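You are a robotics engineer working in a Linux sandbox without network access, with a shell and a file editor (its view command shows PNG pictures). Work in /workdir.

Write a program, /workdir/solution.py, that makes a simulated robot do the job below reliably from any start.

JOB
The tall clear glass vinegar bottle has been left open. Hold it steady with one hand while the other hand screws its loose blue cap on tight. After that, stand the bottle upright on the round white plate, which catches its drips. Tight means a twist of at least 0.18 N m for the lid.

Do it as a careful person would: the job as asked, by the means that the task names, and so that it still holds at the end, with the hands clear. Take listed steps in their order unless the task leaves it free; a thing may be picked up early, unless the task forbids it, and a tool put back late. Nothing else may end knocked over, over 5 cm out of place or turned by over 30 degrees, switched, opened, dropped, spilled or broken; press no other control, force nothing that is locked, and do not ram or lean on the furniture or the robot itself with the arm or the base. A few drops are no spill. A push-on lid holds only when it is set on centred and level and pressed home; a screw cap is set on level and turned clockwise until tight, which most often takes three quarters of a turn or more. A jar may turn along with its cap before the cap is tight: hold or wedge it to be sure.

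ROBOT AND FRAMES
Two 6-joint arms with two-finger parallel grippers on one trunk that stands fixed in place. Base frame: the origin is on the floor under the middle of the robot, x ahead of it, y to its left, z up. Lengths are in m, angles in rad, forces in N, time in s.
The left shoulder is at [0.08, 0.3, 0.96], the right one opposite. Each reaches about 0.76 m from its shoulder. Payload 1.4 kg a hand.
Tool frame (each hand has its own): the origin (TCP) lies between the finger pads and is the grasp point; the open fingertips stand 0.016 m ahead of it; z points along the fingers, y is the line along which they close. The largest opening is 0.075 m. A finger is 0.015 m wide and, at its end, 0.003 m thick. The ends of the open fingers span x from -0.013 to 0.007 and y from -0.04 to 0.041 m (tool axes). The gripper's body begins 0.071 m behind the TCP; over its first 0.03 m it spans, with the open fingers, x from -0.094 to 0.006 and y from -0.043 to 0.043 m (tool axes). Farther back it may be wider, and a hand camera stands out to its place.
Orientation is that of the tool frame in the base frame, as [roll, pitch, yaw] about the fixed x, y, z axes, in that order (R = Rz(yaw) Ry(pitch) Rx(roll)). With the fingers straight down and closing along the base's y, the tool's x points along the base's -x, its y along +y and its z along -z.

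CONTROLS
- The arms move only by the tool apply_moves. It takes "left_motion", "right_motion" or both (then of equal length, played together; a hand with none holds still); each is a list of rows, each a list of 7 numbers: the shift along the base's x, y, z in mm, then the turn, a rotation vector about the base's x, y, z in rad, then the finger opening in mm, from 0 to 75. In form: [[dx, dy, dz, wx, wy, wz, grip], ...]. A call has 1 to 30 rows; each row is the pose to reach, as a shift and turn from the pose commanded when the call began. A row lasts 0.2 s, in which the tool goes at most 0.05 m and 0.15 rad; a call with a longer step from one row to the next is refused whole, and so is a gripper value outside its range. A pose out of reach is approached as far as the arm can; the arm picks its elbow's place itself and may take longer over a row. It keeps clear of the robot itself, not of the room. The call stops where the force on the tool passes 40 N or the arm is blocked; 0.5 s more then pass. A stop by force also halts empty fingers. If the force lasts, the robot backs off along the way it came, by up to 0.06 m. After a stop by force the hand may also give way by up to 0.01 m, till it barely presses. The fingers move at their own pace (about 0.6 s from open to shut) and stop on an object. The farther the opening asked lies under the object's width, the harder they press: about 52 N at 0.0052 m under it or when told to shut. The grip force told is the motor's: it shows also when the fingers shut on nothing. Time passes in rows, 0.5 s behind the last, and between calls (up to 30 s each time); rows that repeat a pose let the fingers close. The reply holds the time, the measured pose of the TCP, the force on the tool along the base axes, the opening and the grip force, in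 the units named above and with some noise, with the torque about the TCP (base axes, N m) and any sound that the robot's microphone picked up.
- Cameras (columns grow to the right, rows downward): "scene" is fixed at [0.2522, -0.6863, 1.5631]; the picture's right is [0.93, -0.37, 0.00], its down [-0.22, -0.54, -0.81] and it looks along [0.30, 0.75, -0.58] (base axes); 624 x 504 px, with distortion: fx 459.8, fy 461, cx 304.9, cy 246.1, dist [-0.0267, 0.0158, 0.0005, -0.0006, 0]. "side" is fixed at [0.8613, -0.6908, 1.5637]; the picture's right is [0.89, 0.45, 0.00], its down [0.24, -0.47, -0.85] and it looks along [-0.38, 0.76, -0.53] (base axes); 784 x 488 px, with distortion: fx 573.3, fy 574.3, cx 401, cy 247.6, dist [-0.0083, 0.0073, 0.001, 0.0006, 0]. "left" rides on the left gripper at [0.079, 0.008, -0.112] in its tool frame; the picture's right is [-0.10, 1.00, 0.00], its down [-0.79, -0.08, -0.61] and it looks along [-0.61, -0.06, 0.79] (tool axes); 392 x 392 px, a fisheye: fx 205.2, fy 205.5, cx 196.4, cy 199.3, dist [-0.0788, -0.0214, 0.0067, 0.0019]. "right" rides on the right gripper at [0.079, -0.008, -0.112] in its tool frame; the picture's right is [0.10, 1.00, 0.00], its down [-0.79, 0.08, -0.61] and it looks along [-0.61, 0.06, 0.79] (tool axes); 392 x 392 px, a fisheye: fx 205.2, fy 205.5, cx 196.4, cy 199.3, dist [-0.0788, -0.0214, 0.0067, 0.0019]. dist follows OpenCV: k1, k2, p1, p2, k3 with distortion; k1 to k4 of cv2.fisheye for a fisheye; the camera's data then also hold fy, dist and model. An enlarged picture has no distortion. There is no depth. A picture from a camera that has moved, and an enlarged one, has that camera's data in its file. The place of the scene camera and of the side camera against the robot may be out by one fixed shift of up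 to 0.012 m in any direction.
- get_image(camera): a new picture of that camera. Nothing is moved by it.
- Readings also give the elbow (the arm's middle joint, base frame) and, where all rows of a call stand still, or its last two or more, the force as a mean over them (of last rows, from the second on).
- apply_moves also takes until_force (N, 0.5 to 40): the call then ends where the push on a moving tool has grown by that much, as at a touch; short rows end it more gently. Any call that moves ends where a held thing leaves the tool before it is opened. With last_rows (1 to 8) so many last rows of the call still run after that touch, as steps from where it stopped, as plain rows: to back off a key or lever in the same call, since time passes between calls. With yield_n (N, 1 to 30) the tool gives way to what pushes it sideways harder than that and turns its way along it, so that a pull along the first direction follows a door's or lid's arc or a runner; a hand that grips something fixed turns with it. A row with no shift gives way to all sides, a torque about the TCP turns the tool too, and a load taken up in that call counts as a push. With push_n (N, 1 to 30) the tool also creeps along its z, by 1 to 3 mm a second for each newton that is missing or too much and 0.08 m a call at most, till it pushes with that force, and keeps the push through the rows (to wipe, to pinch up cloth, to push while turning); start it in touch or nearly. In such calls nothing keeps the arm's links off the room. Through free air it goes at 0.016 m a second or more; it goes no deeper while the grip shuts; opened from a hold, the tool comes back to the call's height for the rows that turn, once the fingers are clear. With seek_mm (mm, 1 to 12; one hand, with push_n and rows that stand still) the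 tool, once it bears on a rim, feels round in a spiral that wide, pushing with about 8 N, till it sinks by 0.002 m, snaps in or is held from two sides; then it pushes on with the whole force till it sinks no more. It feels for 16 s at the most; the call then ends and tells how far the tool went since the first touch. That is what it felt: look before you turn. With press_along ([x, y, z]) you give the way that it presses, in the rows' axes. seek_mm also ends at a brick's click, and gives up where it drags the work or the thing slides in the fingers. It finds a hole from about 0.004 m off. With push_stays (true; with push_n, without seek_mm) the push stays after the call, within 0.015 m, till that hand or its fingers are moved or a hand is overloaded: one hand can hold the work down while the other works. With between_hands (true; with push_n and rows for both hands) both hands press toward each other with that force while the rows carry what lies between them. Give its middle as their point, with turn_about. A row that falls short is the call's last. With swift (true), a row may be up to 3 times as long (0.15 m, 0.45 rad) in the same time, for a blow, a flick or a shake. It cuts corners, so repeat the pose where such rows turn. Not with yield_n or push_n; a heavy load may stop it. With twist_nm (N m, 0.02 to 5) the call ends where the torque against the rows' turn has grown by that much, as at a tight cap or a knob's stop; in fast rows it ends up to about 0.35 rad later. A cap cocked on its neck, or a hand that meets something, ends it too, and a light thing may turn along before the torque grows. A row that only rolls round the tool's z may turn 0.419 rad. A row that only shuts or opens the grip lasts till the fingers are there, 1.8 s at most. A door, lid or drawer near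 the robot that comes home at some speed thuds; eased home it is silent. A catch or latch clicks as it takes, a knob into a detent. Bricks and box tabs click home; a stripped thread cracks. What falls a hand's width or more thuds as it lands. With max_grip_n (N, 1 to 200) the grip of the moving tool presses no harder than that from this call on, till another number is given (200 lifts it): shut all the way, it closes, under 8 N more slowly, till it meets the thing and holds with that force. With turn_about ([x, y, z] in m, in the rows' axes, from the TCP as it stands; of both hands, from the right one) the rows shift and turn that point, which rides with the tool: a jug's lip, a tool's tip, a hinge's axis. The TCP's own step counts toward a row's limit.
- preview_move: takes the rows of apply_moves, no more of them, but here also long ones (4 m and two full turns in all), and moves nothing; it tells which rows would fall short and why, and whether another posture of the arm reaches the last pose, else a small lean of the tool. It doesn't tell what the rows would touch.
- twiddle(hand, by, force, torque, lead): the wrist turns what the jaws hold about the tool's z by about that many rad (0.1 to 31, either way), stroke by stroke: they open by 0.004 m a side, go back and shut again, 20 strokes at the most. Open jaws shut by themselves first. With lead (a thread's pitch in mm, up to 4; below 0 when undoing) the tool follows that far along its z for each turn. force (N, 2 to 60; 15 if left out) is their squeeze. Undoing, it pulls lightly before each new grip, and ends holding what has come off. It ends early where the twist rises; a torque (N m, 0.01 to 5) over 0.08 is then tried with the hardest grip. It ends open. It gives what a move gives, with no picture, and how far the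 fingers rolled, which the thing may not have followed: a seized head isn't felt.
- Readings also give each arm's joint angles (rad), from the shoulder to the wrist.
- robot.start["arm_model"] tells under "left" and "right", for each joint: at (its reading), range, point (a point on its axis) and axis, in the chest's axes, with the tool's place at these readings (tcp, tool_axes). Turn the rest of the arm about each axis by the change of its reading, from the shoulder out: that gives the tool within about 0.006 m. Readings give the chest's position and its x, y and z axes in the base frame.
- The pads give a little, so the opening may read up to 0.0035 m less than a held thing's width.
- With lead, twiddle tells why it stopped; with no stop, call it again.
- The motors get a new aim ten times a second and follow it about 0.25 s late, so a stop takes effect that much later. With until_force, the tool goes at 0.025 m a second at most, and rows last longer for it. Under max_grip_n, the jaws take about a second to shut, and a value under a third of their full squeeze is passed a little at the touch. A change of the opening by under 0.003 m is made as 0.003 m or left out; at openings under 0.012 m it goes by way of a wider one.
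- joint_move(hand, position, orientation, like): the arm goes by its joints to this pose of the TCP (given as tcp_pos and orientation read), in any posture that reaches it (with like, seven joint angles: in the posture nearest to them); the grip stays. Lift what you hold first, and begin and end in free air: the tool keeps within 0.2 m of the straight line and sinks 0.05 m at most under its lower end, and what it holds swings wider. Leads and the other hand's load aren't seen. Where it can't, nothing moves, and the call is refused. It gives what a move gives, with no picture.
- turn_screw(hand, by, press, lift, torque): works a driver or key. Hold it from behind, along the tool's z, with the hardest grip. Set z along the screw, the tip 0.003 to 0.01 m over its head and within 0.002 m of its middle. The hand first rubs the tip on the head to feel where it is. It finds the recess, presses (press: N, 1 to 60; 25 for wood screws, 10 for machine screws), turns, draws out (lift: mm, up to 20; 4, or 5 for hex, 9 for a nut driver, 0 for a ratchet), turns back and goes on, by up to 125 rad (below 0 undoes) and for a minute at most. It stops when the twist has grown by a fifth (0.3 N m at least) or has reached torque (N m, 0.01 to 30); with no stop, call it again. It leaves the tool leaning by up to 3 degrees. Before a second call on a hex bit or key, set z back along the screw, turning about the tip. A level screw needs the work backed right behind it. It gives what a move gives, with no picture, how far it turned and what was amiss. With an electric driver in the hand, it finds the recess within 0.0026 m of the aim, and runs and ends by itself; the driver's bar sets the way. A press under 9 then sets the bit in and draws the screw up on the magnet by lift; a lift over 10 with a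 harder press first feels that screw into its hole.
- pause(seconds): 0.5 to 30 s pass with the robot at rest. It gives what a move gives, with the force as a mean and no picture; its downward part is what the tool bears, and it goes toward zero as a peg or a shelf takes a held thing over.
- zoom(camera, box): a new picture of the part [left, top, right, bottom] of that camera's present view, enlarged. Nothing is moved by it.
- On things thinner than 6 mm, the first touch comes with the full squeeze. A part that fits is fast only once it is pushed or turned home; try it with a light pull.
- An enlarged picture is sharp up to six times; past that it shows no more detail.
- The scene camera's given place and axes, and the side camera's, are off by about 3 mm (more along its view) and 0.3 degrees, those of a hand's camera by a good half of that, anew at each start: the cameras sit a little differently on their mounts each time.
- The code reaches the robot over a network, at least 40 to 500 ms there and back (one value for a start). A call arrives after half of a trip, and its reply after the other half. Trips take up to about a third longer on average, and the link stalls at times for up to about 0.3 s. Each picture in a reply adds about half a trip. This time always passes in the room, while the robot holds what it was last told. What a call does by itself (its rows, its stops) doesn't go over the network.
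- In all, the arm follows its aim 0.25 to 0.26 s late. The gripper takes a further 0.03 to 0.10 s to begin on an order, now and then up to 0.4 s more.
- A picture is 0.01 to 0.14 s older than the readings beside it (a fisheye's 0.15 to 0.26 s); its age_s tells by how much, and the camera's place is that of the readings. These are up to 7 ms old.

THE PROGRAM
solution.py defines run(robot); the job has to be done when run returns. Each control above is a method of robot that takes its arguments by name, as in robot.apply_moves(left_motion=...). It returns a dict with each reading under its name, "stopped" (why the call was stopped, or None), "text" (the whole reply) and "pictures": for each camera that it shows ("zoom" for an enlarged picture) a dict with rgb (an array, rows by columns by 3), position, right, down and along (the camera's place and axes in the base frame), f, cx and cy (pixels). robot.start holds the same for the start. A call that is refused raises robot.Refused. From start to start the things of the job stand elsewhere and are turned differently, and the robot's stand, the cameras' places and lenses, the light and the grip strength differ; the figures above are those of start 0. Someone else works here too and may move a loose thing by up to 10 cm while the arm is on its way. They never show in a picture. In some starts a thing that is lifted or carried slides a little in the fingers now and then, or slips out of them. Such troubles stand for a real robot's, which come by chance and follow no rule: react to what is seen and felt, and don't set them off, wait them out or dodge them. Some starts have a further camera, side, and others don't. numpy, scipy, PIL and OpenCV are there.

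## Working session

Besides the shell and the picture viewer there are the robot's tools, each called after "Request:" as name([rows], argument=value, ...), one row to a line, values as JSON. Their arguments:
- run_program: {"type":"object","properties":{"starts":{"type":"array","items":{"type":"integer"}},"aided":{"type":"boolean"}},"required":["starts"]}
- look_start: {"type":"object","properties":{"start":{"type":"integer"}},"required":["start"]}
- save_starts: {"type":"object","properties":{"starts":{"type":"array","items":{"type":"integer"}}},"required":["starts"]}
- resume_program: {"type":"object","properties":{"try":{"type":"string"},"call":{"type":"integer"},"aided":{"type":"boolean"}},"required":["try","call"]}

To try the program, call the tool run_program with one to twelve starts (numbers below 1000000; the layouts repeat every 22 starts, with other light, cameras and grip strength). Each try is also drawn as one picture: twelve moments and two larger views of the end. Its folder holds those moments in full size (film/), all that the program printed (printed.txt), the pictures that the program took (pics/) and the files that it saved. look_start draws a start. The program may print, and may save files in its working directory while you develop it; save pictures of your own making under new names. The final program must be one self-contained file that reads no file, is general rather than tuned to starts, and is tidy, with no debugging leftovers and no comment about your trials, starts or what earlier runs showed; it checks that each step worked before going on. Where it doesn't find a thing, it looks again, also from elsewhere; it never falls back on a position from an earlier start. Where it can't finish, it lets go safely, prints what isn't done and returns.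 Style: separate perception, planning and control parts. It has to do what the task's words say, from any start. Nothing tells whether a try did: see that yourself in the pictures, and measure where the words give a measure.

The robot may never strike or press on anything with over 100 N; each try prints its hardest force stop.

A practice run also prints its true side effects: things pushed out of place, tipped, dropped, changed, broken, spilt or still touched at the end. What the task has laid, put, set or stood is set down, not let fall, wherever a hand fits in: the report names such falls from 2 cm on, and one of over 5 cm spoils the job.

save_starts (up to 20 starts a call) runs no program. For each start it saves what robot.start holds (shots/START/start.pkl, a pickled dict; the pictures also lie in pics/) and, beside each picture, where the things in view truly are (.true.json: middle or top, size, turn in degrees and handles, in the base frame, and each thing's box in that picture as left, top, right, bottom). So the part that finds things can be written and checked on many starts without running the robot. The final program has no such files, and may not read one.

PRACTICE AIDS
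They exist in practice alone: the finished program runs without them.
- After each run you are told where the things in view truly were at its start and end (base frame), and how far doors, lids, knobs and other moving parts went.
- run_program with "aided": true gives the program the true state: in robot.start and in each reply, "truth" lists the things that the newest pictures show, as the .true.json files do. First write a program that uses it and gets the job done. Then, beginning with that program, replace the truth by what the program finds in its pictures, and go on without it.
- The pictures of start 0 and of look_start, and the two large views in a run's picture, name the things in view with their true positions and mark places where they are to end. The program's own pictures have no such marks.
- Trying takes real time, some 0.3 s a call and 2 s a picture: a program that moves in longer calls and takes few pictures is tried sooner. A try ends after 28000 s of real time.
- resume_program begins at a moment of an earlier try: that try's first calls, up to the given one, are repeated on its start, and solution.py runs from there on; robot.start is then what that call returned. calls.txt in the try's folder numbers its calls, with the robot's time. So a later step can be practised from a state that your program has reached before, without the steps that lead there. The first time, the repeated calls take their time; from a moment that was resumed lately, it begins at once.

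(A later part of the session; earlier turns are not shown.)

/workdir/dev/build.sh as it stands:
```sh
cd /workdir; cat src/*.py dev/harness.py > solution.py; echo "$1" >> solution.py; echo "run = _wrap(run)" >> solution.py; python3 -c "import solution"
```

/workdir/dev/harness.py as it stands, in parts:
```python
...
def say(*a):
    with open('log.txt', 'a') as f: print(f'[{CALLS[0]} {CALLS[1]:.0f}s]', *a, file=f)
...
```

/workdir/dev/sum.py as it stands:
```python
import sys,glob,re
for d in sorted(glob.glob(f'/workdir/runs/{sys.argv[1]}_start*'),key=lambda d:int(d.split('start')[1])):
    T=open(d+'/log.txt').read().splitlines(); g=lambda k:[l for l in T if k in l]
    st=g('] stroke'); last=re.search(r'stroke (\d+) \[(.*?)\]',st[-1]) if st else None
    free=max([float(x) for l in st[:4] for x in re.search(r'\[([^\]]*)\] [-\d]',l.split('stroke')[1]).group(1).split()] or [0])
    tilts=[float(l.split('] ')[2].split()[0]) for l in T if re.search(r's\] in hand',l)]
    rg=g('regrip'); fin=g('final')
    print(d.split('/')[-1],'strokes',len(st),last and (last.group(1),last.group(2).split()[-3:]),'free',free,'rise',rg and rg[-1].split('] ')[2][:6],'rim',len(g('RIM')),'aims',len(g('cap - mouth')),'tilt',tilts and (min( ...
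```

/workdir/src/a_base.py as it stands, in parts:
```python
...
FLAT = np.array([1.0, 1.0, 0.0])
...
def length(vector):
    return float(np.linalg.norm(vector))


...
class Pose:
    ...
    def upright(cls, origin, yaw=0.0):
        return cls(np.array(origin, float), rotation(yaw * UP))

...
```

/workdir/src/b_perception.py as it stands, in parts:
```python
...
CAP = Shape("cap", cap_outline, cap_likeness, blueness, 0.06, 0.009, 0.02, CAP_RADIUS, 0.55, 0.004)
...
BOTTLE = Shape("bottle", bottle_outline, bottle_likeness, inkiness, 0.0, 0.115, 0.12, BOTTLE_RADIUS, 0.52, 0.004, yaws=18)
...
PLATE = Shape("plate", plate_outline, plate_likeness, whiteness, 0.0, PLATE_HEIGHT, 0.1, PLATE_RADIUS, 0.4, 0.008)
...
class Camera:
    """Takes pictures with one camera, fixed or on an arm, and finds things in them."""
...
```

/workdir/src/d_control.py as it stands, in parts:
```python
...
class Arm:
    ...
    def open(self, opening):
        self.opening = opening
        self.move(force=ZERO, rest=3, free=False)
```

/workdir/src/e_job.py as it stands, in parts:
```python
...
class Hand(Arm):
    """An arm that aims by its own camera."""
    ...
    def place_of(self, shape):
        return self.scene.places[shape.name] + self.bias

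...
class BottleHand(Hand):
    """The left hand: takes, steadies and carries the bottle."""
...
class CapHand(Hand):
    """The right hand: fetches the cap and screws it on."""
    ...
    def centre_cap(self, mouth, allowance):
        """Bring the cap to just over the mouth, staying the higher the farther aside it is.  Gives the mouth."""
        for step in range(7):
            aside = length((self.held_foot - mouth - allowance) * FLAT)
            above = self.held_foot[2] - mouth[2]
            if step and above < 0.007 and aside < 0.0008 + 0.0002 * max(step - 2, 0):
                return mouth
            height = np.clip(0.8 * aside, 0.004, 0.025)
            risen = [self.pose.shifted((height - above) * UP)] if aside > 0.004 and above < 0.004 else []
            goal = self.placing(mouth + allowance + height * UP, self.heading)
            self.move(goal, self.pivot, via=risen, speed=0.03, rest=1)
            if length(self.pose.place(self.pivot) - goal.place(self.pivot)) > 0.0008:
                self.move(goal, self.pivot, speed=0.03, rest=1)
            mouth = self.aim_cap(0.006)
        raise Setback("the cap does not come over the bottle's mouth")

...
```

```bash
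cd /workdir && python3 dev/sum.py 030; grep -h "SOUND\|MOVED\|let go" runs/030_*/log.txt | cut -c1-200; grep -h "] plate" runs/030_*/log.txt | head -40 | cut -c1-100;  grep "cap - mouth\|RIM\|SETBACK\|in hand \[" runs/030_start121/log.txt | grep -v bottle | cut -c1-150
```

```text
030_start112 strokes 6 ('40', ['0.31', '0.29', '0.49']) free 0.11 rise 0.0004 rim 0 aims 5 tilt (84.5, 85.0) sank 0 moved 0 setb 1 none 3  bottle [ 4.5 -6.4  0. ]
030_start113 strokes 6 ('36', ['0.36', '0.3', '0.55']) free 0.11 rise 0.0003 rim 0 aims 4 tilt (85.8, 86.8) sank 0 moved 0 setb 0 none 1  bottle [-0.2 -5.7  0. ]
030_start114 strokes 6 ('39', ['0.36', '0.34', '0.64']) free 0.08 rise 0.0004 rim 0 aims 6 tilt (84.6, 87.7) sank 1 moved 0 setb 0 none 2  bottle [-2.2 -4.9  0. ]
030_start115 strokes 6 ('34', ['0.35', '0.29', '0.5']) free 0.08 rise 0.0005 rim 1 aims 9 tilt (84.3, 84.9) sank 0 moved 0 setb 0 none 1  bottle [-0.5 -5.   0. ]
030_start116 strokes 6 ('34', ['0.32', '0.34', '0.49']) free 0.11 rise 0.0004 rim 1 aims 8 tilt (85.8, 86.9) sank 0 moved 0 setb 0 none 6  cap [ -1.5  -5.  218.7]
030_start117 strokes 6 ('37', ['0.32', '0.38', '0.66']) free 0.1 rise 0.0006 rim 0 aims 5 tilt (85.6, 88.3) sank 0 moved 0 setb 0 none 4  bottle [ 1.2 -8.6  0. ]
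030_start118 strokes 6 ('39', ['0.3', '0.34', '0.55']) free 0.1 rise 0.0001 rim 3 aims 19 tilt (84.5, 86.2) sank 0 moved 0 setb 1 none 2  bottle [ 2.5 -2.1  0. ]
030_start119 strokes 6 ('34', ['0.34', '0.38', '0.38']) free 0.1 rise 0.0005 rim 0 aims 5 tilt (84.7, 85.4) sank 0 moved 0 setb 0 none 4  bottle [ 1.9 -6.5  0. ]
030_start120 strokes 6 ('34', ['0.34', '0.36', '0.41']) free 0.1 rise 0.0004 rim 0 aims 7 tilt (84.8, 86.0) sank 0 moved 0 setb 0 none 0  bottle [ 1.3 -2.8  0. ]
030_start121 strokes 6 ('39', ['0.31', '0.29', '0.7']) free 0.1 rise 0.0006 rim 0 aims 14 tilt (84.4, 85.4) sank 0 moved 0 setb 1 none 5  bottle [ 3.3 -2.4  0. ]
030_start127 strokes 6 ('37', ['0.3', '0.32', '0.68']) free 0.14 rise 0.0002 rim 0 aims 5 tilt (84.0, 84.4) sank 0 moved 0 setb 0 none 0  bottle [-7.  -0.6  0. ]
030_start128 strokes 6 ('39', ['0.36', '0.36', '0.69']) free 0.1 rise 0.0004 rim 1 aims 10 tilt (84.5, 85.1) sank 0 moved 0 setb 1 none 4  bottle [-0.3 -3.6  0. ]
[143 214s] let go 0.0293 [ 56.9 243.7  -0. ]
[204 281s] let go 0.0296 [ 44.3 205.8  -0. ]
[69 73s] let go 0.0441 [-77.6 230.2  -0. ]
[138 205s] plate [0.6316 0.13   0.9158] [ -58.7 -242.6   -0.8]
[167 245s] plate [0.6325 0.1296 0.9147] [ -65.4 -239.3    0. ]
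[181 264s] plate [0.6297 0.1325 0.9147] [ 3.3 -2.4 36.4]
[134 181s] plate [0.654  0.1534 0.9148] [ -59.5 -194.9   -0.5]
[142 190s] plate [0.6539 0.1533 0.9148] [-0.1  0.7 34.3]
[141 191s] plate [0.6269 0.202  0.919 ] [ -18.7 -293.    -0.7]
[151 205s] plate [0.627  0.2021 0.919 ] [-2.5  1.9 35.4]
[170 228s] plate [0.6445 0.1604 0.9169] [ -43.9 -212.6   -1. ]
[179 237s] plate [0.6451 0.1637 0.9169] [-0.9 -2.1 33.3]
[185 247s] plate [0.6954 0.1261 0.9084] [ -62.4 -197.    -0.7]
[196 263s] plate [0.6955 0.1262 0.9084] [-1.1  0.2 34.2]
[148 184s] plate [0.6793 0.2288 0.9109] [ -43.4 -302.6   -1. ]
[168 198s] plate [0.6793 0.2288 0.9109] [ 0.6  0.3 36.8]
[199 273s] plate [0.6435 0.1541 0.916 ] [ -44.8 -203.6   -1.3]
[229 313s] plate [0.6448 0.1561 0.9152] [ -46.7 -199.3    0. ]
[236 323s] plate [0.642  0.1596 0.9152] [ 2.9 -2.9 36.2]
[143 173s] plate [0.6847 0.1811 0.9105] [ -56.9 -285.3   -0.6]
[156 189s] plate [0.6848 0.1811 0.9105] [-0.3 -0.2 37. ]
[151 179s] plate [0.5734 0.2858 0.9107] [ -32.1 -208.6   -0.6]
[161 187s] plate [0.5725 0.2879 0.9107] [-0.  -2.7 34.5]
[221 251s] plate [0.6179 0.2119 0.9139] [ -15.5 -262.6   -0.5]
[228 260s] plate [0.6167 0.2133 0.9139] [ 1.7  0.9 37.2]
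[164 282s] plate [0.6405 0.2446 0.9163] [ -32.8 -341.4   -0.7]
[171 295s] plate [0.6389 0.248  0.9163] [ 1.  -1.3 38.8]
[220 276s] plate [0.6363 0.1742 0.9158] [ -41.9 -213.8   -1.5]
[227 286s] plate [0.6359 0.179  0.9158] [ 0.7 -3.5 36.9]
[70 75s] in hand [12.8 -0.1 -4.6] 84.8 [-0.7  0.5] 0.83 0.03
[74 80s] in hand [13.6 -0.2 -5.7] 85.2 [-0.6  0.6] 0.91 0.03
[74 80s]   cap - mouth [-0.1 -2.1 24.2] true [ 0.  0. 25.] 1 0
[77 83s] in hand [13.3 -0.4 -5.9] 85.0 [-1.2  0.2] 0.88 0.03
[77 83s]   cap - mouth [0.5 1.6 7.8] true [0. 3. 8.] 1 0
[80 86s] in hand [13.2 -0.3 -5.7] 85.1 [-0.9  0.6] 0.85 0.03
[80 86s]   cap - mouth [-1.2  1.5  4.9] true [-1.  3.  5.] 1 0
[82 87s] in hand [13.3 -0.2 -5.7] 85.2 [-0.7  0.5] 0.85 0.03
[82 87s]   cap - mouth [-0.9  1.6  3.5] true [0. 3. 4.] 0 0
[85 90s] in hand [13.4  0.  -5.8] 85.4 [-1.3  0.8] 0.85 0.03
[85 90s]   cap - mouth [0.5 1.4 5.1] true [1. 2. 5.] 1 0
[88 93s] in hand [13.2 -0.2 -5.5] 85.1 [-1.   0.5] 0.83 0.03
[88 93s]   cap - mouth [ 1.1 -1.   3.5] true [2. 0. 4.] 1 0
[91 95s] in hand [13.1 -0.3 -5.5] 85.0 [-0.8  0.2] 0.84 0.03
[91 95s]   cap - mouth [ 1.7 -0.6  1.9] true [2. 0. 2.] 1 0
[94 98s] in hand [13.  -0.3 -5.6] 85.1 [-0.7  0.6] 0.86 0.03
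[94 98s]   cap - mouth [-0.6 -1.5  3.6] true [ 0. -1.  4.] 1 0
[94 98s] SETBACK Traceback (most recent call last):
[130 133s] in hand [11.2  0.  -3.9] 85.0 [-0.2  0.4] 0.81 0.03
[134 138s] in hand [11.4 -0.  -4.9] 85.1 [0.1 0.1] 0.88 0.03
[134 138s]   cap - mouth [-0.   0.9 24.6] true [ 0.  3. 26.] 0 0
[137 141s] in hand [11.5 -0.2 -5.1] 85.1 [-0.2  0.6] 0.77 0.03
[137 141s]   cap - mouth [0.1 1.8 1.4] true [0. 2. 1.] 0 0
[140 144s] in hand [11.6 -0.3 -5.5] 85.2 [-0.4  0. ] 0.8 0.03
[140 144s]   cap - mouth [-1.5  1.6  6.2] true [-1.  2.  6.] 0 0
[143 147s] in hand [11.1 -0.2 -5.2] 85.1 [-0.1  0.3] 0.74 0.03
[143 147s]   cap - mouth [-0.1  1.1  0.8] true [0. 2. 1.] 0 0
[146 149s] in hand [11.3 -0.3 -5.2] 85.2 [-0.1  0.3] 0.81 0.03
[146 149s]   cap - mouth [-0.   0.6  1.9] true [0. 1. 2.] 0 0
[149 152s] in hand [11.3 -0.  -5. ] 84.4 [-0.2  0.1] 0.72 0.03
[149 152s]   cap - mouth [  0.1   0.2 -11.6] true [ -1.  -1. -11.] 0 0
```

```bash
cd /workdir && grep -c . runs/030_start118/log.txt; grep "NONE\|SETBACK\|STOPPED\|final\|aligned\|clasp\|work spot" runs/030_start118/log.txt | cut -c1-170; grep -h "find scene plate" runs/030_*/log.txt | awk '{print}' | grep -c NONE; grep -h "find scene plate" runs/030_*/log.txt | wc -l
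```

```text
206
[48 60s] clasp -50.0 84.0 0.0653 56.2 tilt 83.99819985357614 1.3692426847557329 bias [15.5 -5.3  0. ]
[48 60s] work spot [ 0.5985 -0.05    0.916 ] [ 0.6458 -0.0543  0.916 ]
[66 83s] clasp -50 84 0.0649 56.3 tilt 83.92555689805354 1.2890768766733771 bias [15.5 -5.3  0. ]
[198 273s] aligned [23.1  2.3  0. ] True
[201 277s] STOPPED stopped in row 9 (left hand): the held thing left the tool; the commanded pose is now the measured one | 0.0298 56.2 0.0559 0.1 sition: [-0.0002, 0.000
[202 278s] SETBACK File "solution.py", line 1316, in hover
[210 291s] find scene bottle NONE
[211 291s] find scene cap NONE
[227 313s] clasp -50.0 84.0 0.0651 56.2 tilt 84.0779394183197 1.091808314991198 bias [19.7 -1.   0. ]
[228 313s] aligned [24.4  4.3  0. ] True
[235 323s] aligned [21.5  7.7  0. ] True
[245 337s] final bottle [ 2.5 -2.1  0. ]
4
68
```

```bash
cd /workdir && for d in runs/029_start10[0-9] runs/030_start119 runs/030_start120; do echo == $d; grep "] stroke" $d/log.txt | tail -2 | cut -c1-170; grep "] regrip" $d/log.txt | awk '{printf "%s ", $NF}'; echo; done
```

```text
== runs/029_start100
[149 171s] stroke 48 [ 0.    0.02 -0.01  0.05  0.13  0.02  0.04] 0.02 -0.06 0.03
[162 188s] stroke 37 [0.   0.12 0.2  0.22 0.26 0.29 0.32 0.34 0.32 0.5 ] 0.54 -0.45 0.03
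-76.0 -123.0 -171.0 141.0 94.0 61.0 
== runs/029_start101
[126 138s] stroke 48 [ 0.    0.06  0.03  0.06  0.06 -0.01  0.06] 0.12 0.01 0.03
[140 156s] stroke 40 [0.   0.09 0.17 0.2  0.25 0.29 0.27 0.26 0.38 0.34 0.72] 0.79 -0.64 0.0303
-74.0 -122.0 -169.0 145.0 98.0 62.0 
== runs/029_start102
[138 148s] stroke 48 [0.   0.05 0.04 0.02 0.04 0.04 0.04] 0.05 -0.04 0.0302
[151 164s] stroke 37 [0.   0.08 0.18 0.18 0.23 0.26 0.27 0.31 0.32 0.72] 0.82 -0.62 0.0302
-73.0 -121.0 -168.0 146.0 98.0 64.0 
== runs/029_start103
[149 222s] stroke 48 [0.   0.08 0.06 0.05 0.1  0.04 0.02] 0.05 0.0 0.03
[162 243s] stroke 37 [0.   0.06 0.18 0.22 0.25 0.32 0.36 0.34 0.39 0.69] 0.77 -0.61 0.0297
-76.0 -124.0 -172.0 140.0 93.0 61.0 
== runs/029_start104
[145 175s] stroke 48 [0.   0.05 0.06 0.1  0.06 0.09 0.06] 0.07 -0.04 0.0299
[157 192s] stroke 34 [0.   0.12 0.23 0.3  0.24 0.3  0.32 0.34 0.48] 0.51 -0.45 0.0298
-82.0 -130.0 -177.0 135.0 86.0 54.0 
== runs/029_start105
[150 236s] stroke 48 [ 0.    0.01  0.06  0.08 -0.02  0.07  0.06] 0.14 0.03 0.0306
[163 258s] stroke 42 [0.   0.09 0.16 0.26 0.24 0.28 0.31 0.31 0.36 0.73] 0.77 -0.68 0.0306
-74.0 -121.0 -167.0 146.0 99.0 62.0 
== runs/029_start106
[176 228s] stroke 48 [0.   0.04 0.03 0.02 0.07 0.05 0.02] 0.08 0.04 0.0295
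[188 246s] stroke 39 [0.   0.05 0.15 0.2  0.28 0.3  0.26 0.43 0.72] 0.81 -0.62 0.0297
-76.0 -124.0 -171.0 141.0 95.0 61.0 
== runs/029_start107
[149 172s] stroke 48 [0.   0.04 0.08 0.08 0.1  0.06 0.04] 0.14 0.06 0.0308
[161 188s] stroke 34 [0.   0.15 0.24 0.28 0.28 0.32 0.29 0.4  0.42] 0.5 -0.35 0.0304
-83.0 -130.0 179.0 132.0 84.0 56.0 
== runs/029_start108
[123 151s] stroke 48 [0.   0.09 0.06 0.08 0.03 0.06 0.06] 0.11 -0.01 0.0299
[135 168s] stroke 39 [0.   0.06 0.16 0.26 0.24 0.34 0.32 0.34 0.6 ] 0.7 -0.49 0.0298
-71.0 -119.0 -165.0 147.0 101.0 66.0 
== runs/029_start109
[128 139s] stroke 48 [0.   0.09 0.05 0.06 0.05 0.01 0.1 ] 0.12 -0.08 0.0294
[141 156s] stroke 37 [0.   0.08 0.18 0.2  0.26 0.24 0.32 0.34 0.34 0.66] 0.74 -0.57 0.0291
-82.0 -129.0 -177.0 136.0 89.0 55.0 
== runs/030_start119
[118 146s] stroke 48 [0.   0.04 0.05 0.12 0.1  0.05 0.08] 0.14 -0.02 0.0305
[130 162s] stroke 34 [0.   0.12 0.22 0.27 0.28 0.25 0.34 0.38 0.38] 0.44 -0.31 0.0302
-74.0 -122.0 -170.0 143.0 96.0 64.0 
== runs/030_start120
[131 151s] stroke 48 [ 0.    0.04  0.06 -0.02  0.04  0.06  0.06] 0.11 -0.01 0.0296
[143 166s] stroke 34 [0.   0.06 0.17 0.22 0.24 0.25 0.34 0.36 0.41] 0.47 -0.35 0.0296
-73.0 -120.0 -168.0 145.0 98.0 66.0 
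```

```bash
cd /workdir && python3 - <<'EOF'
p='src/e_job.py'; s=open(p).read()
s=s.replace("        for step in range(7):\n            aside","        for step in range(12):\n            aside")
open(p,'w').write(s)
EOF
cat > dev/faults.py <<'EOF'

# ---- false perceptions, to exercise the recovery paths ----
def _key():
    c = FIRST.setdefault('b', TRUTH['vinegar bottle']['centre']); return (round(c[0], 3), round(c[1], 3))
FIRST = {}; USED = {}
def fault(name): return FAULTS.get(_key()) == name
def once(name, n=1):
    USED[name] = USED.get(name, 0) + 1
    return USED[name] <= n
_home_in, _sight, _rise, _find2, _carry = Hand.home_in, Hand.sight, cap_rise, Camera.find, BottleHand.carry
FAKE = [0]
def home_in(self, shape, plan, standoffs):
    for name, sh, d, n in (('bottle_moved', BOTTLE, [-0.04, 0.075, 0], 2), ('cap_moved', CAP, [-0.03, -0.08, 0], 1)):
        if fault(name) and shape is sh and once(name):
            self.calibration.state[6:] += d; self.scene.places[shape.name] = self.scene.places[shape.name] + d; FAKE[0] = n; say('FAULT', name)
    return _home_in(self, shape, plan, standoffs)
def sight(self, shape):
    if FAKE[0]:
        FAKE[0] -= 1; return Pose.upright(self.calibration.foot)
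    return _sight(self, shape)
def cap_rise(view, neck):
    r = _rise(view, neck)
    if fault('askew') and r is not None and r < 0.0009 and USED.get('off', 0) == 0: return 0.004
    return r
_off = CapHand.take_cap_off
def take_cap_off(self, strokes):
    USED['off'] = 1; say('FAULT off'); _off(self, strokes); say('off ->', self.cap)
def find2(self, shape, middle, spread):
    _key()
    if self.arm is None and shape is CAP and fault('cap_hidden') and middle[2] < 1.0: return None
    if self.arm is None and shape is BOTTLE and fault('bottle_hidden'): return None
    if self.arm is None and shape is PLATE and fault('plate_hidden'): return None
    return _find2(self, shape, middle, spread)
def carry(self, place, heading):
    if fault('plate_moved') and length((place - self.place_of(PLATE)) * FLAT) < 0.01 and once('plate'):
        d = np.array([-0.04, -0.07, 0]); place = place + d; self.scene.places['plate'] = self.scene.places['plate'] + d; say('FAULT plate')
    return _carry(self, place, heading)
Hand.home_in, Hand.sight, CapHand.take_cap_off, Camera.find, BottleHand.carry = home_in, sight, take_cap_off, find2, carry
FAULTS = {(0.598, -0.043): 'bottle_moved', (0.613, -0.085): 'askew', (0.655, -0.065): 'cap_moved', (0.635, -0.072): 'plate_moved',
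          (0.624, -0.102): 'cap_hidden', (0.655, -0.024): 'bottle_hidden', (0.544, 0.077): 'plate_hidden'}
EOF
sh dev/build.sh "$(cat dev/faults.py)"
```

```text
(no output)
```

Request:
run_program(starts=[113,114,115,117,119,120,121], aided=true)

```text
start 113: the program ran to its end; ended at 218 s after 169 calls; force stops 0; side effects: none; picture: runs/031_start113/film.png
truly, at the start (base frame, m): vinegar bottle middle [0.598, -0.043, 1.026], turned -158.0 degrees; side plate middle [0.658, 0.151, 0.92], turned 168.0 degrees; lid middle [0.64, -0.18, 0.919], turned -90.0 degrees
truly, at the end (base frame, m): vinegar bottle middle [0.656, 0.148, 1.033], turned -158.0 degrees; side plate middle [0.658, 0.151, 0.92], turned 168.0 degrees; lid middle [0.656, 0.148, 1.144], turned 66.0 degrees
truly, parts that move: right hot plate heat dial turns from 210 (shut) to 0 (open) degrees: 210 at the start, 210 to 210 on the way, 210 at the end; left hot plate heat dial turns from 210 (shut) to 0 (open) degrees: 210 at the start, 210 to 210 on the way, 210 at the end
Done: the cap is tight and the bottle stands on the plate.

start 114: the program ran to its end; ended at 544 s after 389 calls; force stops 0; side effects: none; picture: runs/031_start114/film.png
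truly, at the start (base frame, m): vinegar bottle middle [0.613, -0.085, 1.026], turned 76.0 degrees; side plate middle [0.631, 0.21, 0.92], turned 40.0 degrees; lid middle [0.64, -0.23, 0.919], turned -90.0 degrees; sink plug middle [0.84, -0.25, 0.924], turned -90.0 degrees
truly, at the end (base frame, m): vinegar bottle middle [0.632, 0.209, 1.033], turned 84.0 degrees; side plate middle [0.631, 0.21, 0.92], turned 40.0 degrees; lid middle [0.632, 0.209, 1.144], turned 90.0 degrees
truly, parts that move: right hot plate heat dial turns from 210 (shut) to 0 (open) degrees: 210 at the start, 210 to 210 on the way, 210 at the end; left hot plate heat dial turns from 210 (shut) to 0 (open) degrees: 210 at the start, 210 to 210 on the way, 210 at the end
Setback: the cap did not run down its thread.
Setback: the left hand stopped in row 8 (left hand): the held thing left the tool; the commanded pose is now the measured one.
Done: the cap is tight and the bottle stands on the plate.

start 115: the program ran to its end; ended at 241 s after 190 calls; force stops 0; side effects: none; picture: runs/031_start115/film.png
truly, at the start (base frame, m): vinegar bottle middle [0.655, -0.065, 1.026], turned -96.0 degrees; side plate middle [0.637, 0.167, 0.92], turned -167.0 degrees; lid middle [0.64, -0.18, 0.919], turned -90.0 degrees
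truly, at the end (base frame, m): vinegar bottle middle [0.638, 0.159, 1.033], turned -104.0 degrees; side plate middle [0.637, 0.167, 0.92], turned -167.0 degrees; lid middle [0.638, 0.159, 1.144], turned 65.0 degrees
truly, parts that move: right hot plate heat dial turns from 210 (shut) to 0 (open) degrees: 210 at the start, 210 to 210 on the way, 210 at the end; left hot plate heat dial turns from 210 (shut) to 0 (open) degrees: 210 at the start, 210 to 210 on the way, 210 at the end
Done: the cap is tight and the bottle stands on the plate.

start 117: the program ran to its end; ended at 215 s after 187 calls; force stops 0; side effects: none; picture: runs/031_start117/film.png
truly, at the start (base frame, m): vinegar bottle middle [0.635, -0.072, 1.026], turned -110.0 degrees; side plate middle [0.678, 0.232, 0.92], turned 5.0 degrees; lid middle [0.64, -0.23, 0.919], turned -90.0 degrees; sink plug middle [0.84, -0.25, 0.924], turned -90.0 degrees
truly, at the end (base frame, m): vinegar bottle middle [0.678, 0.225, 1.033], turned -102.0 degrees; side plate middle [0.678, 0.232, 0.92], turned 5.0 degrees; lid middle [0.678, 0.225, 1.144], turned 59.0 degrees
truly, parts that move: right hot plate heat dial turns from 210 (shut) to 0 (open) degrees: 210 at the start, 210 to 210 on the way, 210 at the end; left hot plate heat dial turns from 210 (shut) to 0 (open) degrees: 210 at the start, 210 to 210 on the way, 210 at the end
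Done: the cap is tight and the bottle stands on the plate.

start 119: the program ran to its end; ended at 204 s after 171 calls; force stops 0; side effects: none; picture: runs/031_start119/film.png
truly, at the start (base frame, m): vinegar bottle middle [0.624, -0.102, 1.026], turned 12.0 degrees; side plate middle [0.678, 0.186, 0.92], turned -159.0 degrees; lid middle [0.69, -0.18, 0.919], turned -90.0 degrees
truly, at the end (base frame, m): vinegar bottle middle [0.676, 0.183, 1.033], turned 13.0 degrees; side plate middle [0.678, 0.186, 0.92], turned -159.0 degrees; lid middle [0.676, 0.183, 1.144], turned 60.0 degrees
truly, parts that move: right hot plate heat dial turns from 210 (shut) to 0 (open) degrees: 210 at the start, 210 to 210 on the way, 210 at the end; left hot plate heat dial turns from 210 (shut) to 0 (open) degrees: 210 at the start, 210 to 210 on the way, 210 at the end
Done: the cap is tight and the bottle stands on the plate.

start 120: the program ran to its end; ended at 310 s after 340 calls; force stops 0; side effects: vinegar/cap on the floor; vinegar broken; spilled 60 ml or g; vinegar was dropped, not set down; something was spilt; vinegar bottle was let fall 6091 cm into its place; picture: runs/031_start120/film.png
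truly, at the start (base frame, m): vinegar bottle middle [0.544, 0.077, 1.026], turned 63.0 degrees; side plate middle [0.575, 0.285, 0.92], turned -127.0 degrees; lid middle [0.59, -0.13, 0.919], turned -90.0 degrees; sink plug middle [0.79, -0.15, 0.924], turned -90.0 degrees; pan cupboard door middle [0.515, 0.129, 0.51], turned to 0.0 degrees (shut 0.0, open 108.0); dish cloth middle [0.837, 0.305, 0.916], its own corners [[0.782, 0.204, 0.913], [0.786, 0.204, 0.919], [0.788, 0.404, 0.919], [0.784, 0.404, 0.913]], 52% lying open
truly, at the end (base frame, m): vinegar bottle middle [8.285, -7.566, -59.89], turned 110.0 degrees; side plate middle [0.573, 0.283, 0.92], turned -129.0 degrees
truly, parts that move: pan cupboard door turns from 0 (shut) to 108 (open) degrees: 0 at the start, 0 to 0 on the way, 0 at the end; right hot plate heat dial turns from 210 (shut) to 0 (open) degrees: 210 at the start, 210 to 210 on the way, 210 at the end; left hot plate heat dial turns from 210 (shut) to 0 (open) degrees: 210 at the start, 210 to 210 on the way, 210 at the end
Setback: the bottle is not seen standing in the plate's middle.
Setback: the bottle is not found.
Setback: the bottle is not found.
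Setback: the bottle is not found.
Not done: the bottle is not known to stand on the plate.

start 121: the program ran to its end; ended at 225 s after 187 calls; force stops 0; side effects: none; picture: runs/031_start121/film.png
truly, at the start (base frame, m): vinegar bottle middle [0.655, -0.024, 1.026], turned -34.0 degrees; side plate middle [0.618, 0.216, 0.92], turned 166.0 degrees; lid middle [0.64, -0.18, 0.919], turned -90.0 degrees
truly, at the end (base frame, m): vinegar bottle middle [0.627, 0.219, 1.033], turned -30.0 degrees; side plate middle [0.618, 0.216, 0.92], turned 166.0 degrees; lid middle [0.627, 0.219, 1.144], turned 70.0 degrees
truly, parts that move: right hot plate heat dial turns from 210 (shut) to 0 (open) degrees: 210 at the start, 210 to 210 on the way, 210 at the end; left hot plate heat dial turns from 210 (shut) to 0 (open) degrees: 210 at the start, 210 to 210 on the way, 210 at the end
Done: the cap is tight and the bottle stands on the plate.
```

```bash
cd /workdir && grep "plate\|aligned\|carry\|down\|final\|SETBACK\|STOPPED\|SOUND\|ready" runs/031_start120/log.txt | cut -c1-200 | head -50; for s in 113 115 117 119 121; do echo == $s; grep "FAULT\|MOVED\|find [lr]" runs/031_start$s/log.txt | head -12| cut -c1-170; done; grep "FAULT\|off ->\|stroke\|SETBACK" runs/031_start114/log.txt | cut -c1-150
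```

```text
[19 12s] ready 0.9084987908703429 0.47200000000000014 {'bottle': array([0.5402, 0.0693, 0.9085]), 'cap': array([ 0.5863, -0.1375,  0.9085])} [array([-2.2, -3.8,  3.6]), array([ 2.2,  3.8, -3.6])]
[23 17s] find right plate [0.5617 0.2162 0.9117] lean [-0.5  1.6] q 0.45 off [-78.3 196.2   3.2] err [-13.3 -68.8   1.7]
[146 177s] aligned [-1.7  9.1  0. ] True
[146 177s] plate [0.56   0.2252 0.9114] [ -21.4 -147.3   -0.6]
[148 180s] carry [ 0.4  1.8 -1.8] 4.0 lead [ 2.1 -2.5 37.9] [ 3.2 -2.6 46.5] 8.3
[150 184s] carry [-1.   1.   1.9] 4.1 lead [ 3.6 -0.6 33.4] [ 4.6 -0.4 41.8] 8.0
[153 184s] aligned [-1.7  9.1  0. ] False
[153 184s] plate [0.56   0.2252 0.9114] [-0.9  0.9 36.5]
[156 188s] down [1.7 1.1 7. ]
[160 195s] SOUND crash, thud, thud
[164 195s] SETBACK Traceback (most recent call last):
    job.carry_on()
  File "solution.py", line 1798, in carry_on
    self.stand_bottle_on_plate()
  File "solution.py", line 1776, in stand_bottle_on_plate
    raise Setback("the bottle is not seen standing in the plate's middle")
<run_path>.Setback: the bottle is not seen standing in the plate's middle
[221 228s] SETBACK Traceback (most recent call last):
    job.carry_on()
  File "solution.py", line 1798, in carry_on
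    self.stand_bottle_on_plate()
  File "solution.py", line 1761, in stand_bottle_on_plate
[279 265s] SETBACK Traceback (most recent call last):
    job.carry_on()
  File "solution.py", line 1798, in carry_on
    self.stand_bottle_on_plate()
  File "solution.py", line 1761, in stand_bottle_on_plate
[337 302s] SETBACK Traceback (most recent call last):
    job.carry_on()
  File "solution.py", line 1798, in carry_on
    self.stand_bottle_on_plate()
  File "solution.py", line 1761, in stand_bottle_on_plate
== 113
[23 15s] find right cap [ 0.6358 -0.1797  0.8944] lean [0.2 0.5] q 1.00 off [ -9.1  -4.4 -16.4] err [ -4.2   0.3 -15.6]
[26 20s] find right cap [ 0.6431 -0.1772  0.9091] lean [-0.6 -0. ] q 0.97 off [-1.1 -1.7 -0.9] err [ 3.1  2.8 -0.9]
[29 22s] find right cap [ 0.6449 -0.1772  0.9096] lean [0.2 0.1] q 0.81 off [ 1.5 -1.  -0.1] err [ 4.9  2.8 -0.4]
[40 39s] find right cap [ 0.5778 -0.2824  0.9097] lean [-0.9 -0.2] q 0.89 off [-0.4 -2.4  0. ] err [ 4.8  0.6 -0.3]
[43 39s] FAULT bottle_moved
[47 46s] find left bottle NONE
[48 46s] find left bottle [ 0.5933 -0.0395  0.9225] lean [-0.7 -1.3] q 0.86 off [ 32.  -77.5  11.6] err [-4.7  3.5 12.5]
[48 46s] MOVED bottle [ 29.4 -80.4   6.9]
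[51 51s] find left bottle [ 0.5932 -0.0413  0.9189] lean [ 0.6 -1. ] q 0.92 off [2.4 0.8 4.3] err [-4.8  1.7  8.9]
[54 55s] find left bottle [ 0.5904 -0.044   0.9206] lean [ 0.3 -0.2] q 0.88 off [-1.6 -1.   4.1] err [-7.6 -1.  10.6]
[56 57s] find left bottle [ 0.5888 -0.0469  0.918 ] lean [0.2 0.4] q 0.84 off [-1.9 -2.3  0.5] err [-9.2 -3.9  8. ]
[65 67s] find right cap [ 0.5784 -0.2786  0.9068] lean [2.5 0.7] q 0.79 off [ 0.6  2.1 -2.8] err [ 5.4  4.4 -3.2]
== 115
[23 15s] find right cap [ 0.6475 -0.176   0.9346] lean [-2.7 -2.3] q 1.00 off [ 5.3  9.4 20.5] err [ 7.5  4.  24.6]
[23 15s] FAULT cap_moved
[26 21s] find right cap NONE
[28 21s] find right cap [ 0.637  -0.1841  0.9156] lean [-1.4 -1.7] q 0.91 off [25.4 81.4  1. ] err [-3.  -4.1  5.6]
[28 21s] MOVED cap [23.9 79.8 -0.6]
[31 25s] find right cap [ 0.6365 -0.1845  0.9139] lean [-1.3 -1. ] q 0.99 off [ 1.   1.2 -0.1] err [-3.5 -4.5  3.9]
[34 27s] find right cap [ 0.6349 -0.1848  0.9134] lean [-1.4 -1. ] q 0.92 off [0.  1.1 0.1] err [-5.1 -4.8  3.4]
[45 43s] find right cap [ 0.5764 -0.2814  0.9124] lean [-0.1 -0.3] q 0.78 off [-1.2 -1.4 -0.5] err [-5.6 -7.4  2.4]
[49 48s] find left bottle [ 0.6484 -0.0657  0.9006] lean [ 3.4 -1.1] q 0.91 off [ -7.9   3.5 -13.5] err [-6.6 -0.7 -9.4]
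[51 50s] find left bottle [ 0.6582 -0.0682  0.9174] lean [ 0.7 -0.4] q 0.88 off [-0.3  2.5  1.6] err [ 3.2 -3.2  7.4]
[53 52s] find left bottle [ 0.6585 -0.0687  0.9168] lean [ 0.6 -0.3] q 0.86 off [-0.6  1.8 -0.3] err [ 3.5 -3.7  6.8]
[76 79s] find right cap [ 0.5765 -0.2789  0.9134] lean [ 1.4 -0.3] q 0.86 off [-0.6  1.5  0.6] err [-5.5 -4.9  3.4]
== 117
[23 14s] find right cap [ 0.6422 -0.2247  0.9168] lean [ 0.2 -3.6] q 1.00 off [-3.2  9.1  9.8] err [2.2 5.3 6.8]
[26 18s] find right cap [ 0.6413 -0.2324  0.9125] lean [-1. -2.] q 0.97 off [-3.3  1.8  4.6] err [ 1.3 -2.4  2.5]
[29 20s] find right cap [ 0.6414 -0.2335  0.9098] lean [-1.  -1.6] q 0.93 off [-0.6  0.9  0.8] err [ 1.4 -3.5 -0.2]
[40 36s] find right cap [ 0.576  -0.28    0.9092] lean [-0.9 -1.2] q 0.95 off [-1.3 -0.   0.4] err [ 1.  -7.  -0.8]
[45 41s] find left bottle [ 0.6324 -0.0738  0.9188] lean [ 0.5 -0.3] q 0.84 off [-7.3  1.1 11.9] err [-2.6 -1.8  8.8]
[47 43s] find left bottle [ 0.6349 -0.071   0.9145] lean [ 0.4 -0.7] q 0.85 off [-2.6  2.4  4. ] err [-0.1  1.   4.5]
[49 45s] find left bottle [ 0.6327 -0.0719  0.9126] lean [ 0.9 -0.4] q 0.82 off [-4.2  1.2  0.3] err [-2.3  0.1  2.6]
[58 55s] find right cap [ 0.5759 -0.2778  0.9091] lean [ 1.6 -0.8] q 0.83 off [-0.7  2.4  0.4] err [ 0.9 -4.8 -0.9]
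[151 184s] FAULT plate
== 119
[24 17s] find right cap [ 0.6968 -0.1911  0.9209] lean [-3.   3.6] q 1.00 off [  56.8 -211.1   11.8] err [  6.8 -11.1  10.9]
[26 17s] find right cap [ 0.6976 -0.191   0.9205] lean [-3.2  3.7] q 1.00 off [ 0.8  0.1 11.4] err [  7.6 -11.   10.5]
[29 21s] find right cap [ 0.6885 -0.1792  0.9146] lean [-2.2  1. ] q 0.95 off [-7.  11.5  5.4] err [-1.5  0.8  4.6]
[32 23s] find right cap [ 0.6893 -0.1828  0.9117] lean [-1.9  1.3] q 0.89 off [-1.5  4.2  1.5] err [-0.7 -2.8  1.7]
[41 35s] find right cap [ 0.6196 -0.2832  0.9107] lean [-1.7  1.3] q 0.92 off [-3.7 -3.2  0.4] err [-3.4 -7.2  0.7]
[45 40s] find left bottle [ 0.6326 -0.1017  0.907 ] lean [-1.1 -0.6] q 0.78 off [ 0.1  3.5 -2. ] err [ 8.6  0.3 -3. ]
[47 41s] find left bottle [ 0.6301 -0.1055  0.9099] lean [-0.2  0.1] q 0.79 off [-1.  -1.4  1.6] err [ 6.1 -3.5 -0.1]
[49 43s] find left bottle [ 0.6272 -0.1038  0.9107] lean [ 0.4 -0.4] q 0.80 off [-3.3  0.4  2.3] err [ 3.2 -1.8  0.7]
[58 53s] find right cap [ 0.6191 -0.2782  0.9117] lean [0.7 1.5] q 0.82 off [-2.4  2.6  1.2] err [-3.9 -2.2  1.7]
== 121
[21 16s] find right bottle [ 0.6548 -0.0302  0.9201] lean [0.  2.2] q 0.79 off [ 14.8 -50.2   8.7] err [-0.2 -6.2 10.1]
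[24 16s] find right cap [ 0.6452 -0.182   0.9233] lean [-2.   0.5] q 1.00 off [ 2.4  2.4 11.9] err [ 5.2 -2.  13.3]
[27 21s] find right cap [ 0.6389 -0.1786  0.9143] lean [-1.8 -0.2] q 0.97 off [-3.2  5.7  2.5] err [-1.1  1.4  4.3]
[30 22s] find right cap [ 0.6379 -0.1808  0.9125] lean [-1.7 -0.1] q 0.95 off [-1.3  1.7  0.4] err [-2.1 -0.8  2.5]
[41 38s] find right cap [ 0.5712 -0.2804  0.9118] lean [-1.4 -0. ] q 0.91 off [-0.9 -0.4  0.1] err [-2.8 -4.4  1.8]
[47 45s] find right bottle [ 0.65   -0.0339  0.9075] lean [1.8 2. ] q 0.93 off [ 10.  -53.9  -3.9] err [-5.  -9.9 -2.5]
[50 50s] find left bottle [ 0.6631 -0.0189  0.9197] lean [-2.1 -3. ] q 0.89 off [13.1 15.   8.3] err [8.1 5.1 9.7]
[52 52s] find left bottle [ 0.6499 -0.0309  0.9152] lean [-0.  -0.9] q 0.78 off [-0.5  2.5  1.7] err [-5.1 -6.9  5.2]
[54 54s] find left bottle [ 0.6498 -0.0315  0.9147] lean [ 0.  -0.4] q 0.71 off [-0.4  1.7  0.1] err [-5.2 -7.5  4.7]
[77 78s] find right cap [ 0.5707 -0.2785  0.9118] lean [-1.2  0.1] q 0.96 off [-0.8  1.6  0.3] err [-3.3 -2.5  1.8]
[79 80s] find right cap [ 0.5706 -0.2787  0.9104] lean [2.  0.6] q 0.83 off [-0.5  1.4 -1. ] err [-3.4 -2.7  0.4]
[88 100s] stroke 48 [0.   0.06 0.06 0.06 0.04 0.06 0.06] 0.12 -0.01 0.0307
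[100 117s] stroke 48 [0.   0.07 0.08 0.09 0.08 0.08 0.06] 0.1 -0.01 0.0304
[110 133s] stroke 48 [0.   0.03 0.07 0.07 0.07 0.08 0.04] 0.11 0.04 0.0302
[120 149s] stroke 48 [0.   0.05 0.06 0.04 0.03 0.04 0.11] 0.1 -0.11 0.0302
[130 165s] stroke 48 [0.   0.06 0.04 0.06 0.03 0.08 0.06] 0.09 -0.03 0.0301
[143 184s] stroke 37 [0.   0.12 0.2  0.22 0.28 0.34 0.3  0.32 0.33 0.75] 0.79 -0.71 0.0302
[146 188s] FAULT off
[189 281s] off -> CapState.IN_HAND
[189 281s] SETBACK Traceback (most recent call last):
[270 379s] stroke 48 [0.   0.02 0.06 0.06 0.04 0.04 0.02] 0.08 0.03 0.0307
[280 395s] stroke 48 [0.   0.08 0.06 0.08 0.05 0.04 0.02] 0.05 0.02 0.0301
[290 411s] stroke 48 [0.   0.06 0.06 0.08 0.05 0.04 0.02] 0.09 0.04 0.0302
[300 427s] stroke 48 [0.   0.06 0.07 0.06 0.04 0.13 0.05] 0.11 0.01 0.0302
[310 442s] stroke 48 [0.   0.02 0.09 0.06 0.05 0.02 0.04] 0.11 0.02 0.0302
[323 461s] stroke 37 [0.   0.08 0.2  0.2  0.25 0.33 0.28 0.31 0.28 0.56] 0.65 -0.46 0.0301
[336 479s] SETBACK File "solution.py", line 1316, in hover
```

View /workdir/runs/031_start120/film.png

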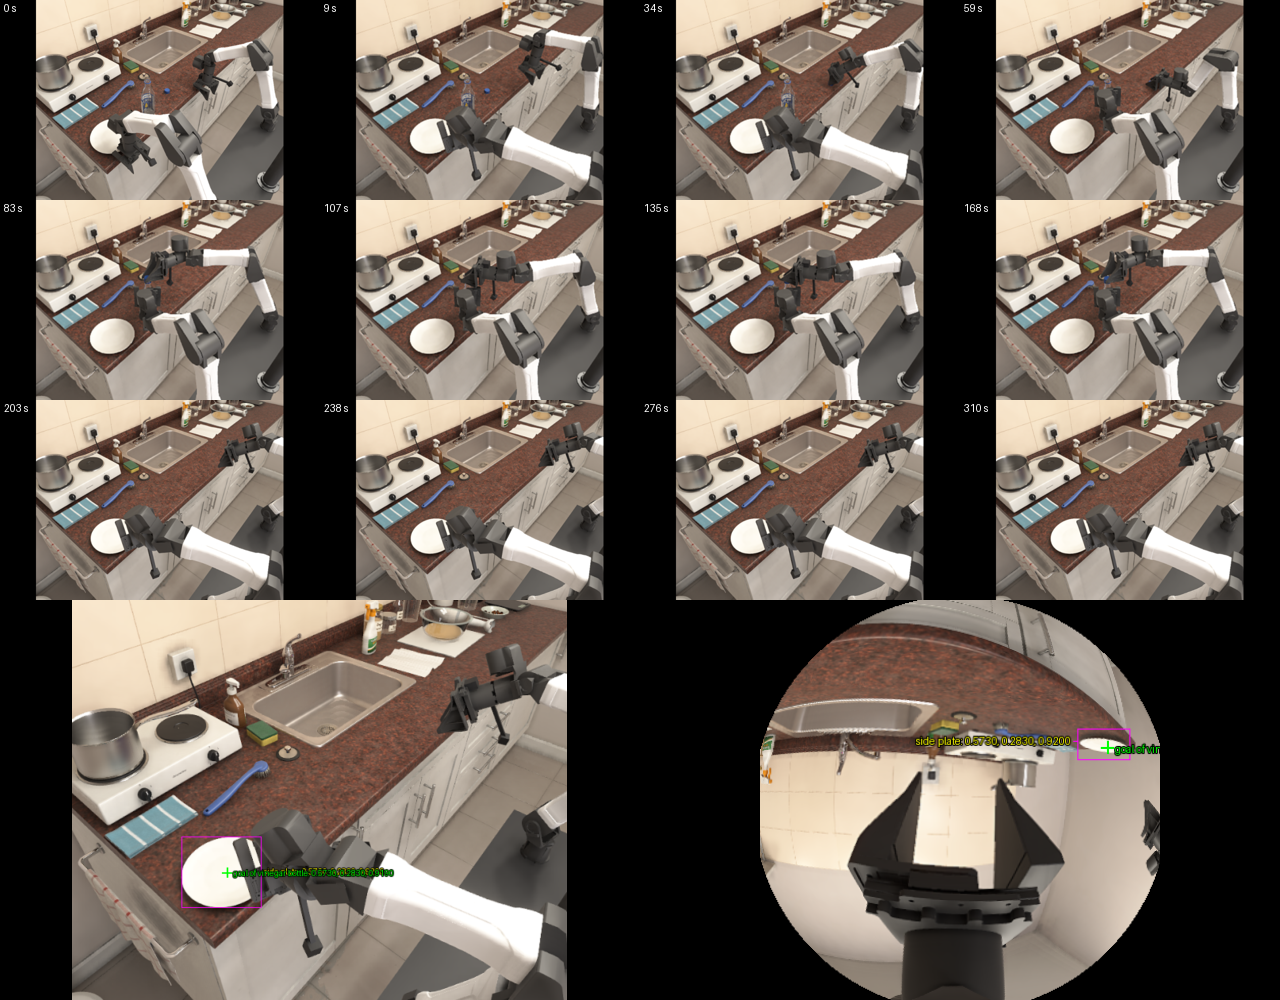

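```bash
cd /workdir && awk -F'[[ ]' '$2>=150 && $2<=160' runs/031_start120/log.txt | cut -c1-180; grep -h "] down" runs/029*/log.txt runs/030*/log.txt runs/028*/log.txt | sed 's/.*down//' | tr -d '[]' | awk '{printf "%s ", $3}'; echo; grep -h -A1 "] down" runs/029*/log.txt runs/030*/log.txt | grep "in hand" | sed 's/.*\] \[\(.*\)\] 0\..*foot.*/\1/' | tr '\n' '|'; for d in 029_start100 029_start105 030_start116 030_start119 030_start128 ; do grep "] plate" runs/$d/log.txt | tail -1 | cut -c1-12; grep "] carry" runs/$d/log.txt | tail -1 | cut -c1-12; done
```

```text
[150 184s] carry [-1.   1.   1.9] 4.1 lead [ 3.6 -0.6 33.4] [ 4.6 -0.4 41.8] 8.0
[151 184s] bottle in hand [ 3.6 -0.4 -6.5] [ 0.5 -0.5] 0.84 foot [0.5591 0.2261 0.9479] true [0.563 0.224 0.946] 1
[152 184s] find scene cap NONE
[153 184s] find side cap NONE
[153 184s] aligned [-1.7  9.1  0. ] False
[153 184s] plate [0.56   0.2252 0.9114] [-0.9  0.9 36.5]
[156 188s] bottle in hand [ 3.5 -0.5 -6.5] [ 0.8 -0.2] 0.85 foot [0.5608 0.2272 0.9244] true [0.566 0.227 0.923] 1
[156 188s] down [1.7 1.1 7. ]
[158 190s] bottle in hand [8.2 4.9 1.7] [-1.8  4. ] 0.48 foot [0.5705 0.2283 0.9188] true [0.556 0.242 0.914] 13
[160 195s] SOUND crash, thud, thud
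0.3 -2.1 -5. -3.9 0.2 -6.4 -0.9 -1.4 -5.6 -0. -2.3 0.1 -1.7 -2.1 -2.7 -1.9 0. -2.2 -2.2 -3. -4.4 -0.7 -3.6 -0.4 -2.2 -3.1 -0.9 -1. -1.6 -0.7 0.3 -1.5 0.8 -6. -0.3 -3.1 -0.3 -2.5 -2.4 -1.7 0.3 -2.6 -2.9 -0.4 -1.6 
[66 63s] bottle in hand [ 8.4  1.6 -3.3] [-1.3  1.5] 1.0 foot [ 0.6046 -0.0488  0.9175] true [ 0.596 -0.043  0.91 ] 0|[189 217s] bottle in hand [-0.6 -2.6 -5.9] [-2.4  0.4] 1.0 foot [0.6509 0.3023 0.9212] true [0.642 0.303 0.916] 0|-1.2  0. |-1.1 -0.1|-1.4  1.1|-1.7 -0.8|[180 223s] bottle in hand [ 3.4 -4.4 -4.2] [-1.6  0.1] 1.0 foot [0.6543 0.128  0.9188] true [0.658 0.129 0.916] 0|-1.3  0.7|-1.6 -0.7|-1.6  0.7|-1.7  0.2|-1.6  1.3|-2.1  0.3|-0.9 -0.2|[165 185s] bottle in hand [ 9.3 -1.8 -0.5] [-1.5  0.1] 1.0 foot [0.6843 0.2566 0.9183] true [0.691 0.246 0.916] 0|-1.   0.5|-0.3 -0.4|-0. -1.| 0.1 -0.4|[147 198s] bottle in hand [ 1.4 -2.3 -4.5] [-1.5  1.1] 1.0 foot [0.6535 0.1523 0.9173] true [0.656 0.145 0.916] 1| 1.  -1.4|-1.   0.9|-1.3 -0.1|-1.5 -0.1| 0.1 -0.4|-0.9 -0.6|-0.6  0.7|[241 330s] bottle in hand [ 1.8  0.7 -3.6] [-1.   0.8] 1.0 foot [0.6442 0.1564 0.92  ] true [0.62  0.151 0.916] 0| 0.2 -1.3| 0.4 -0.6|-1.4  1.4|-1.4  0.3|-1.2  0.9|-1.4 -1.1|-1.7  0.5|-1.7 -0.7|[184 210s] p
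[175 210s] c
[188 289s] p
[179 289s] c
[196 263s] p
[193 263s] c
[156 189s] p
[153 189s] c
[227 286s] p
[224 286s] c
```

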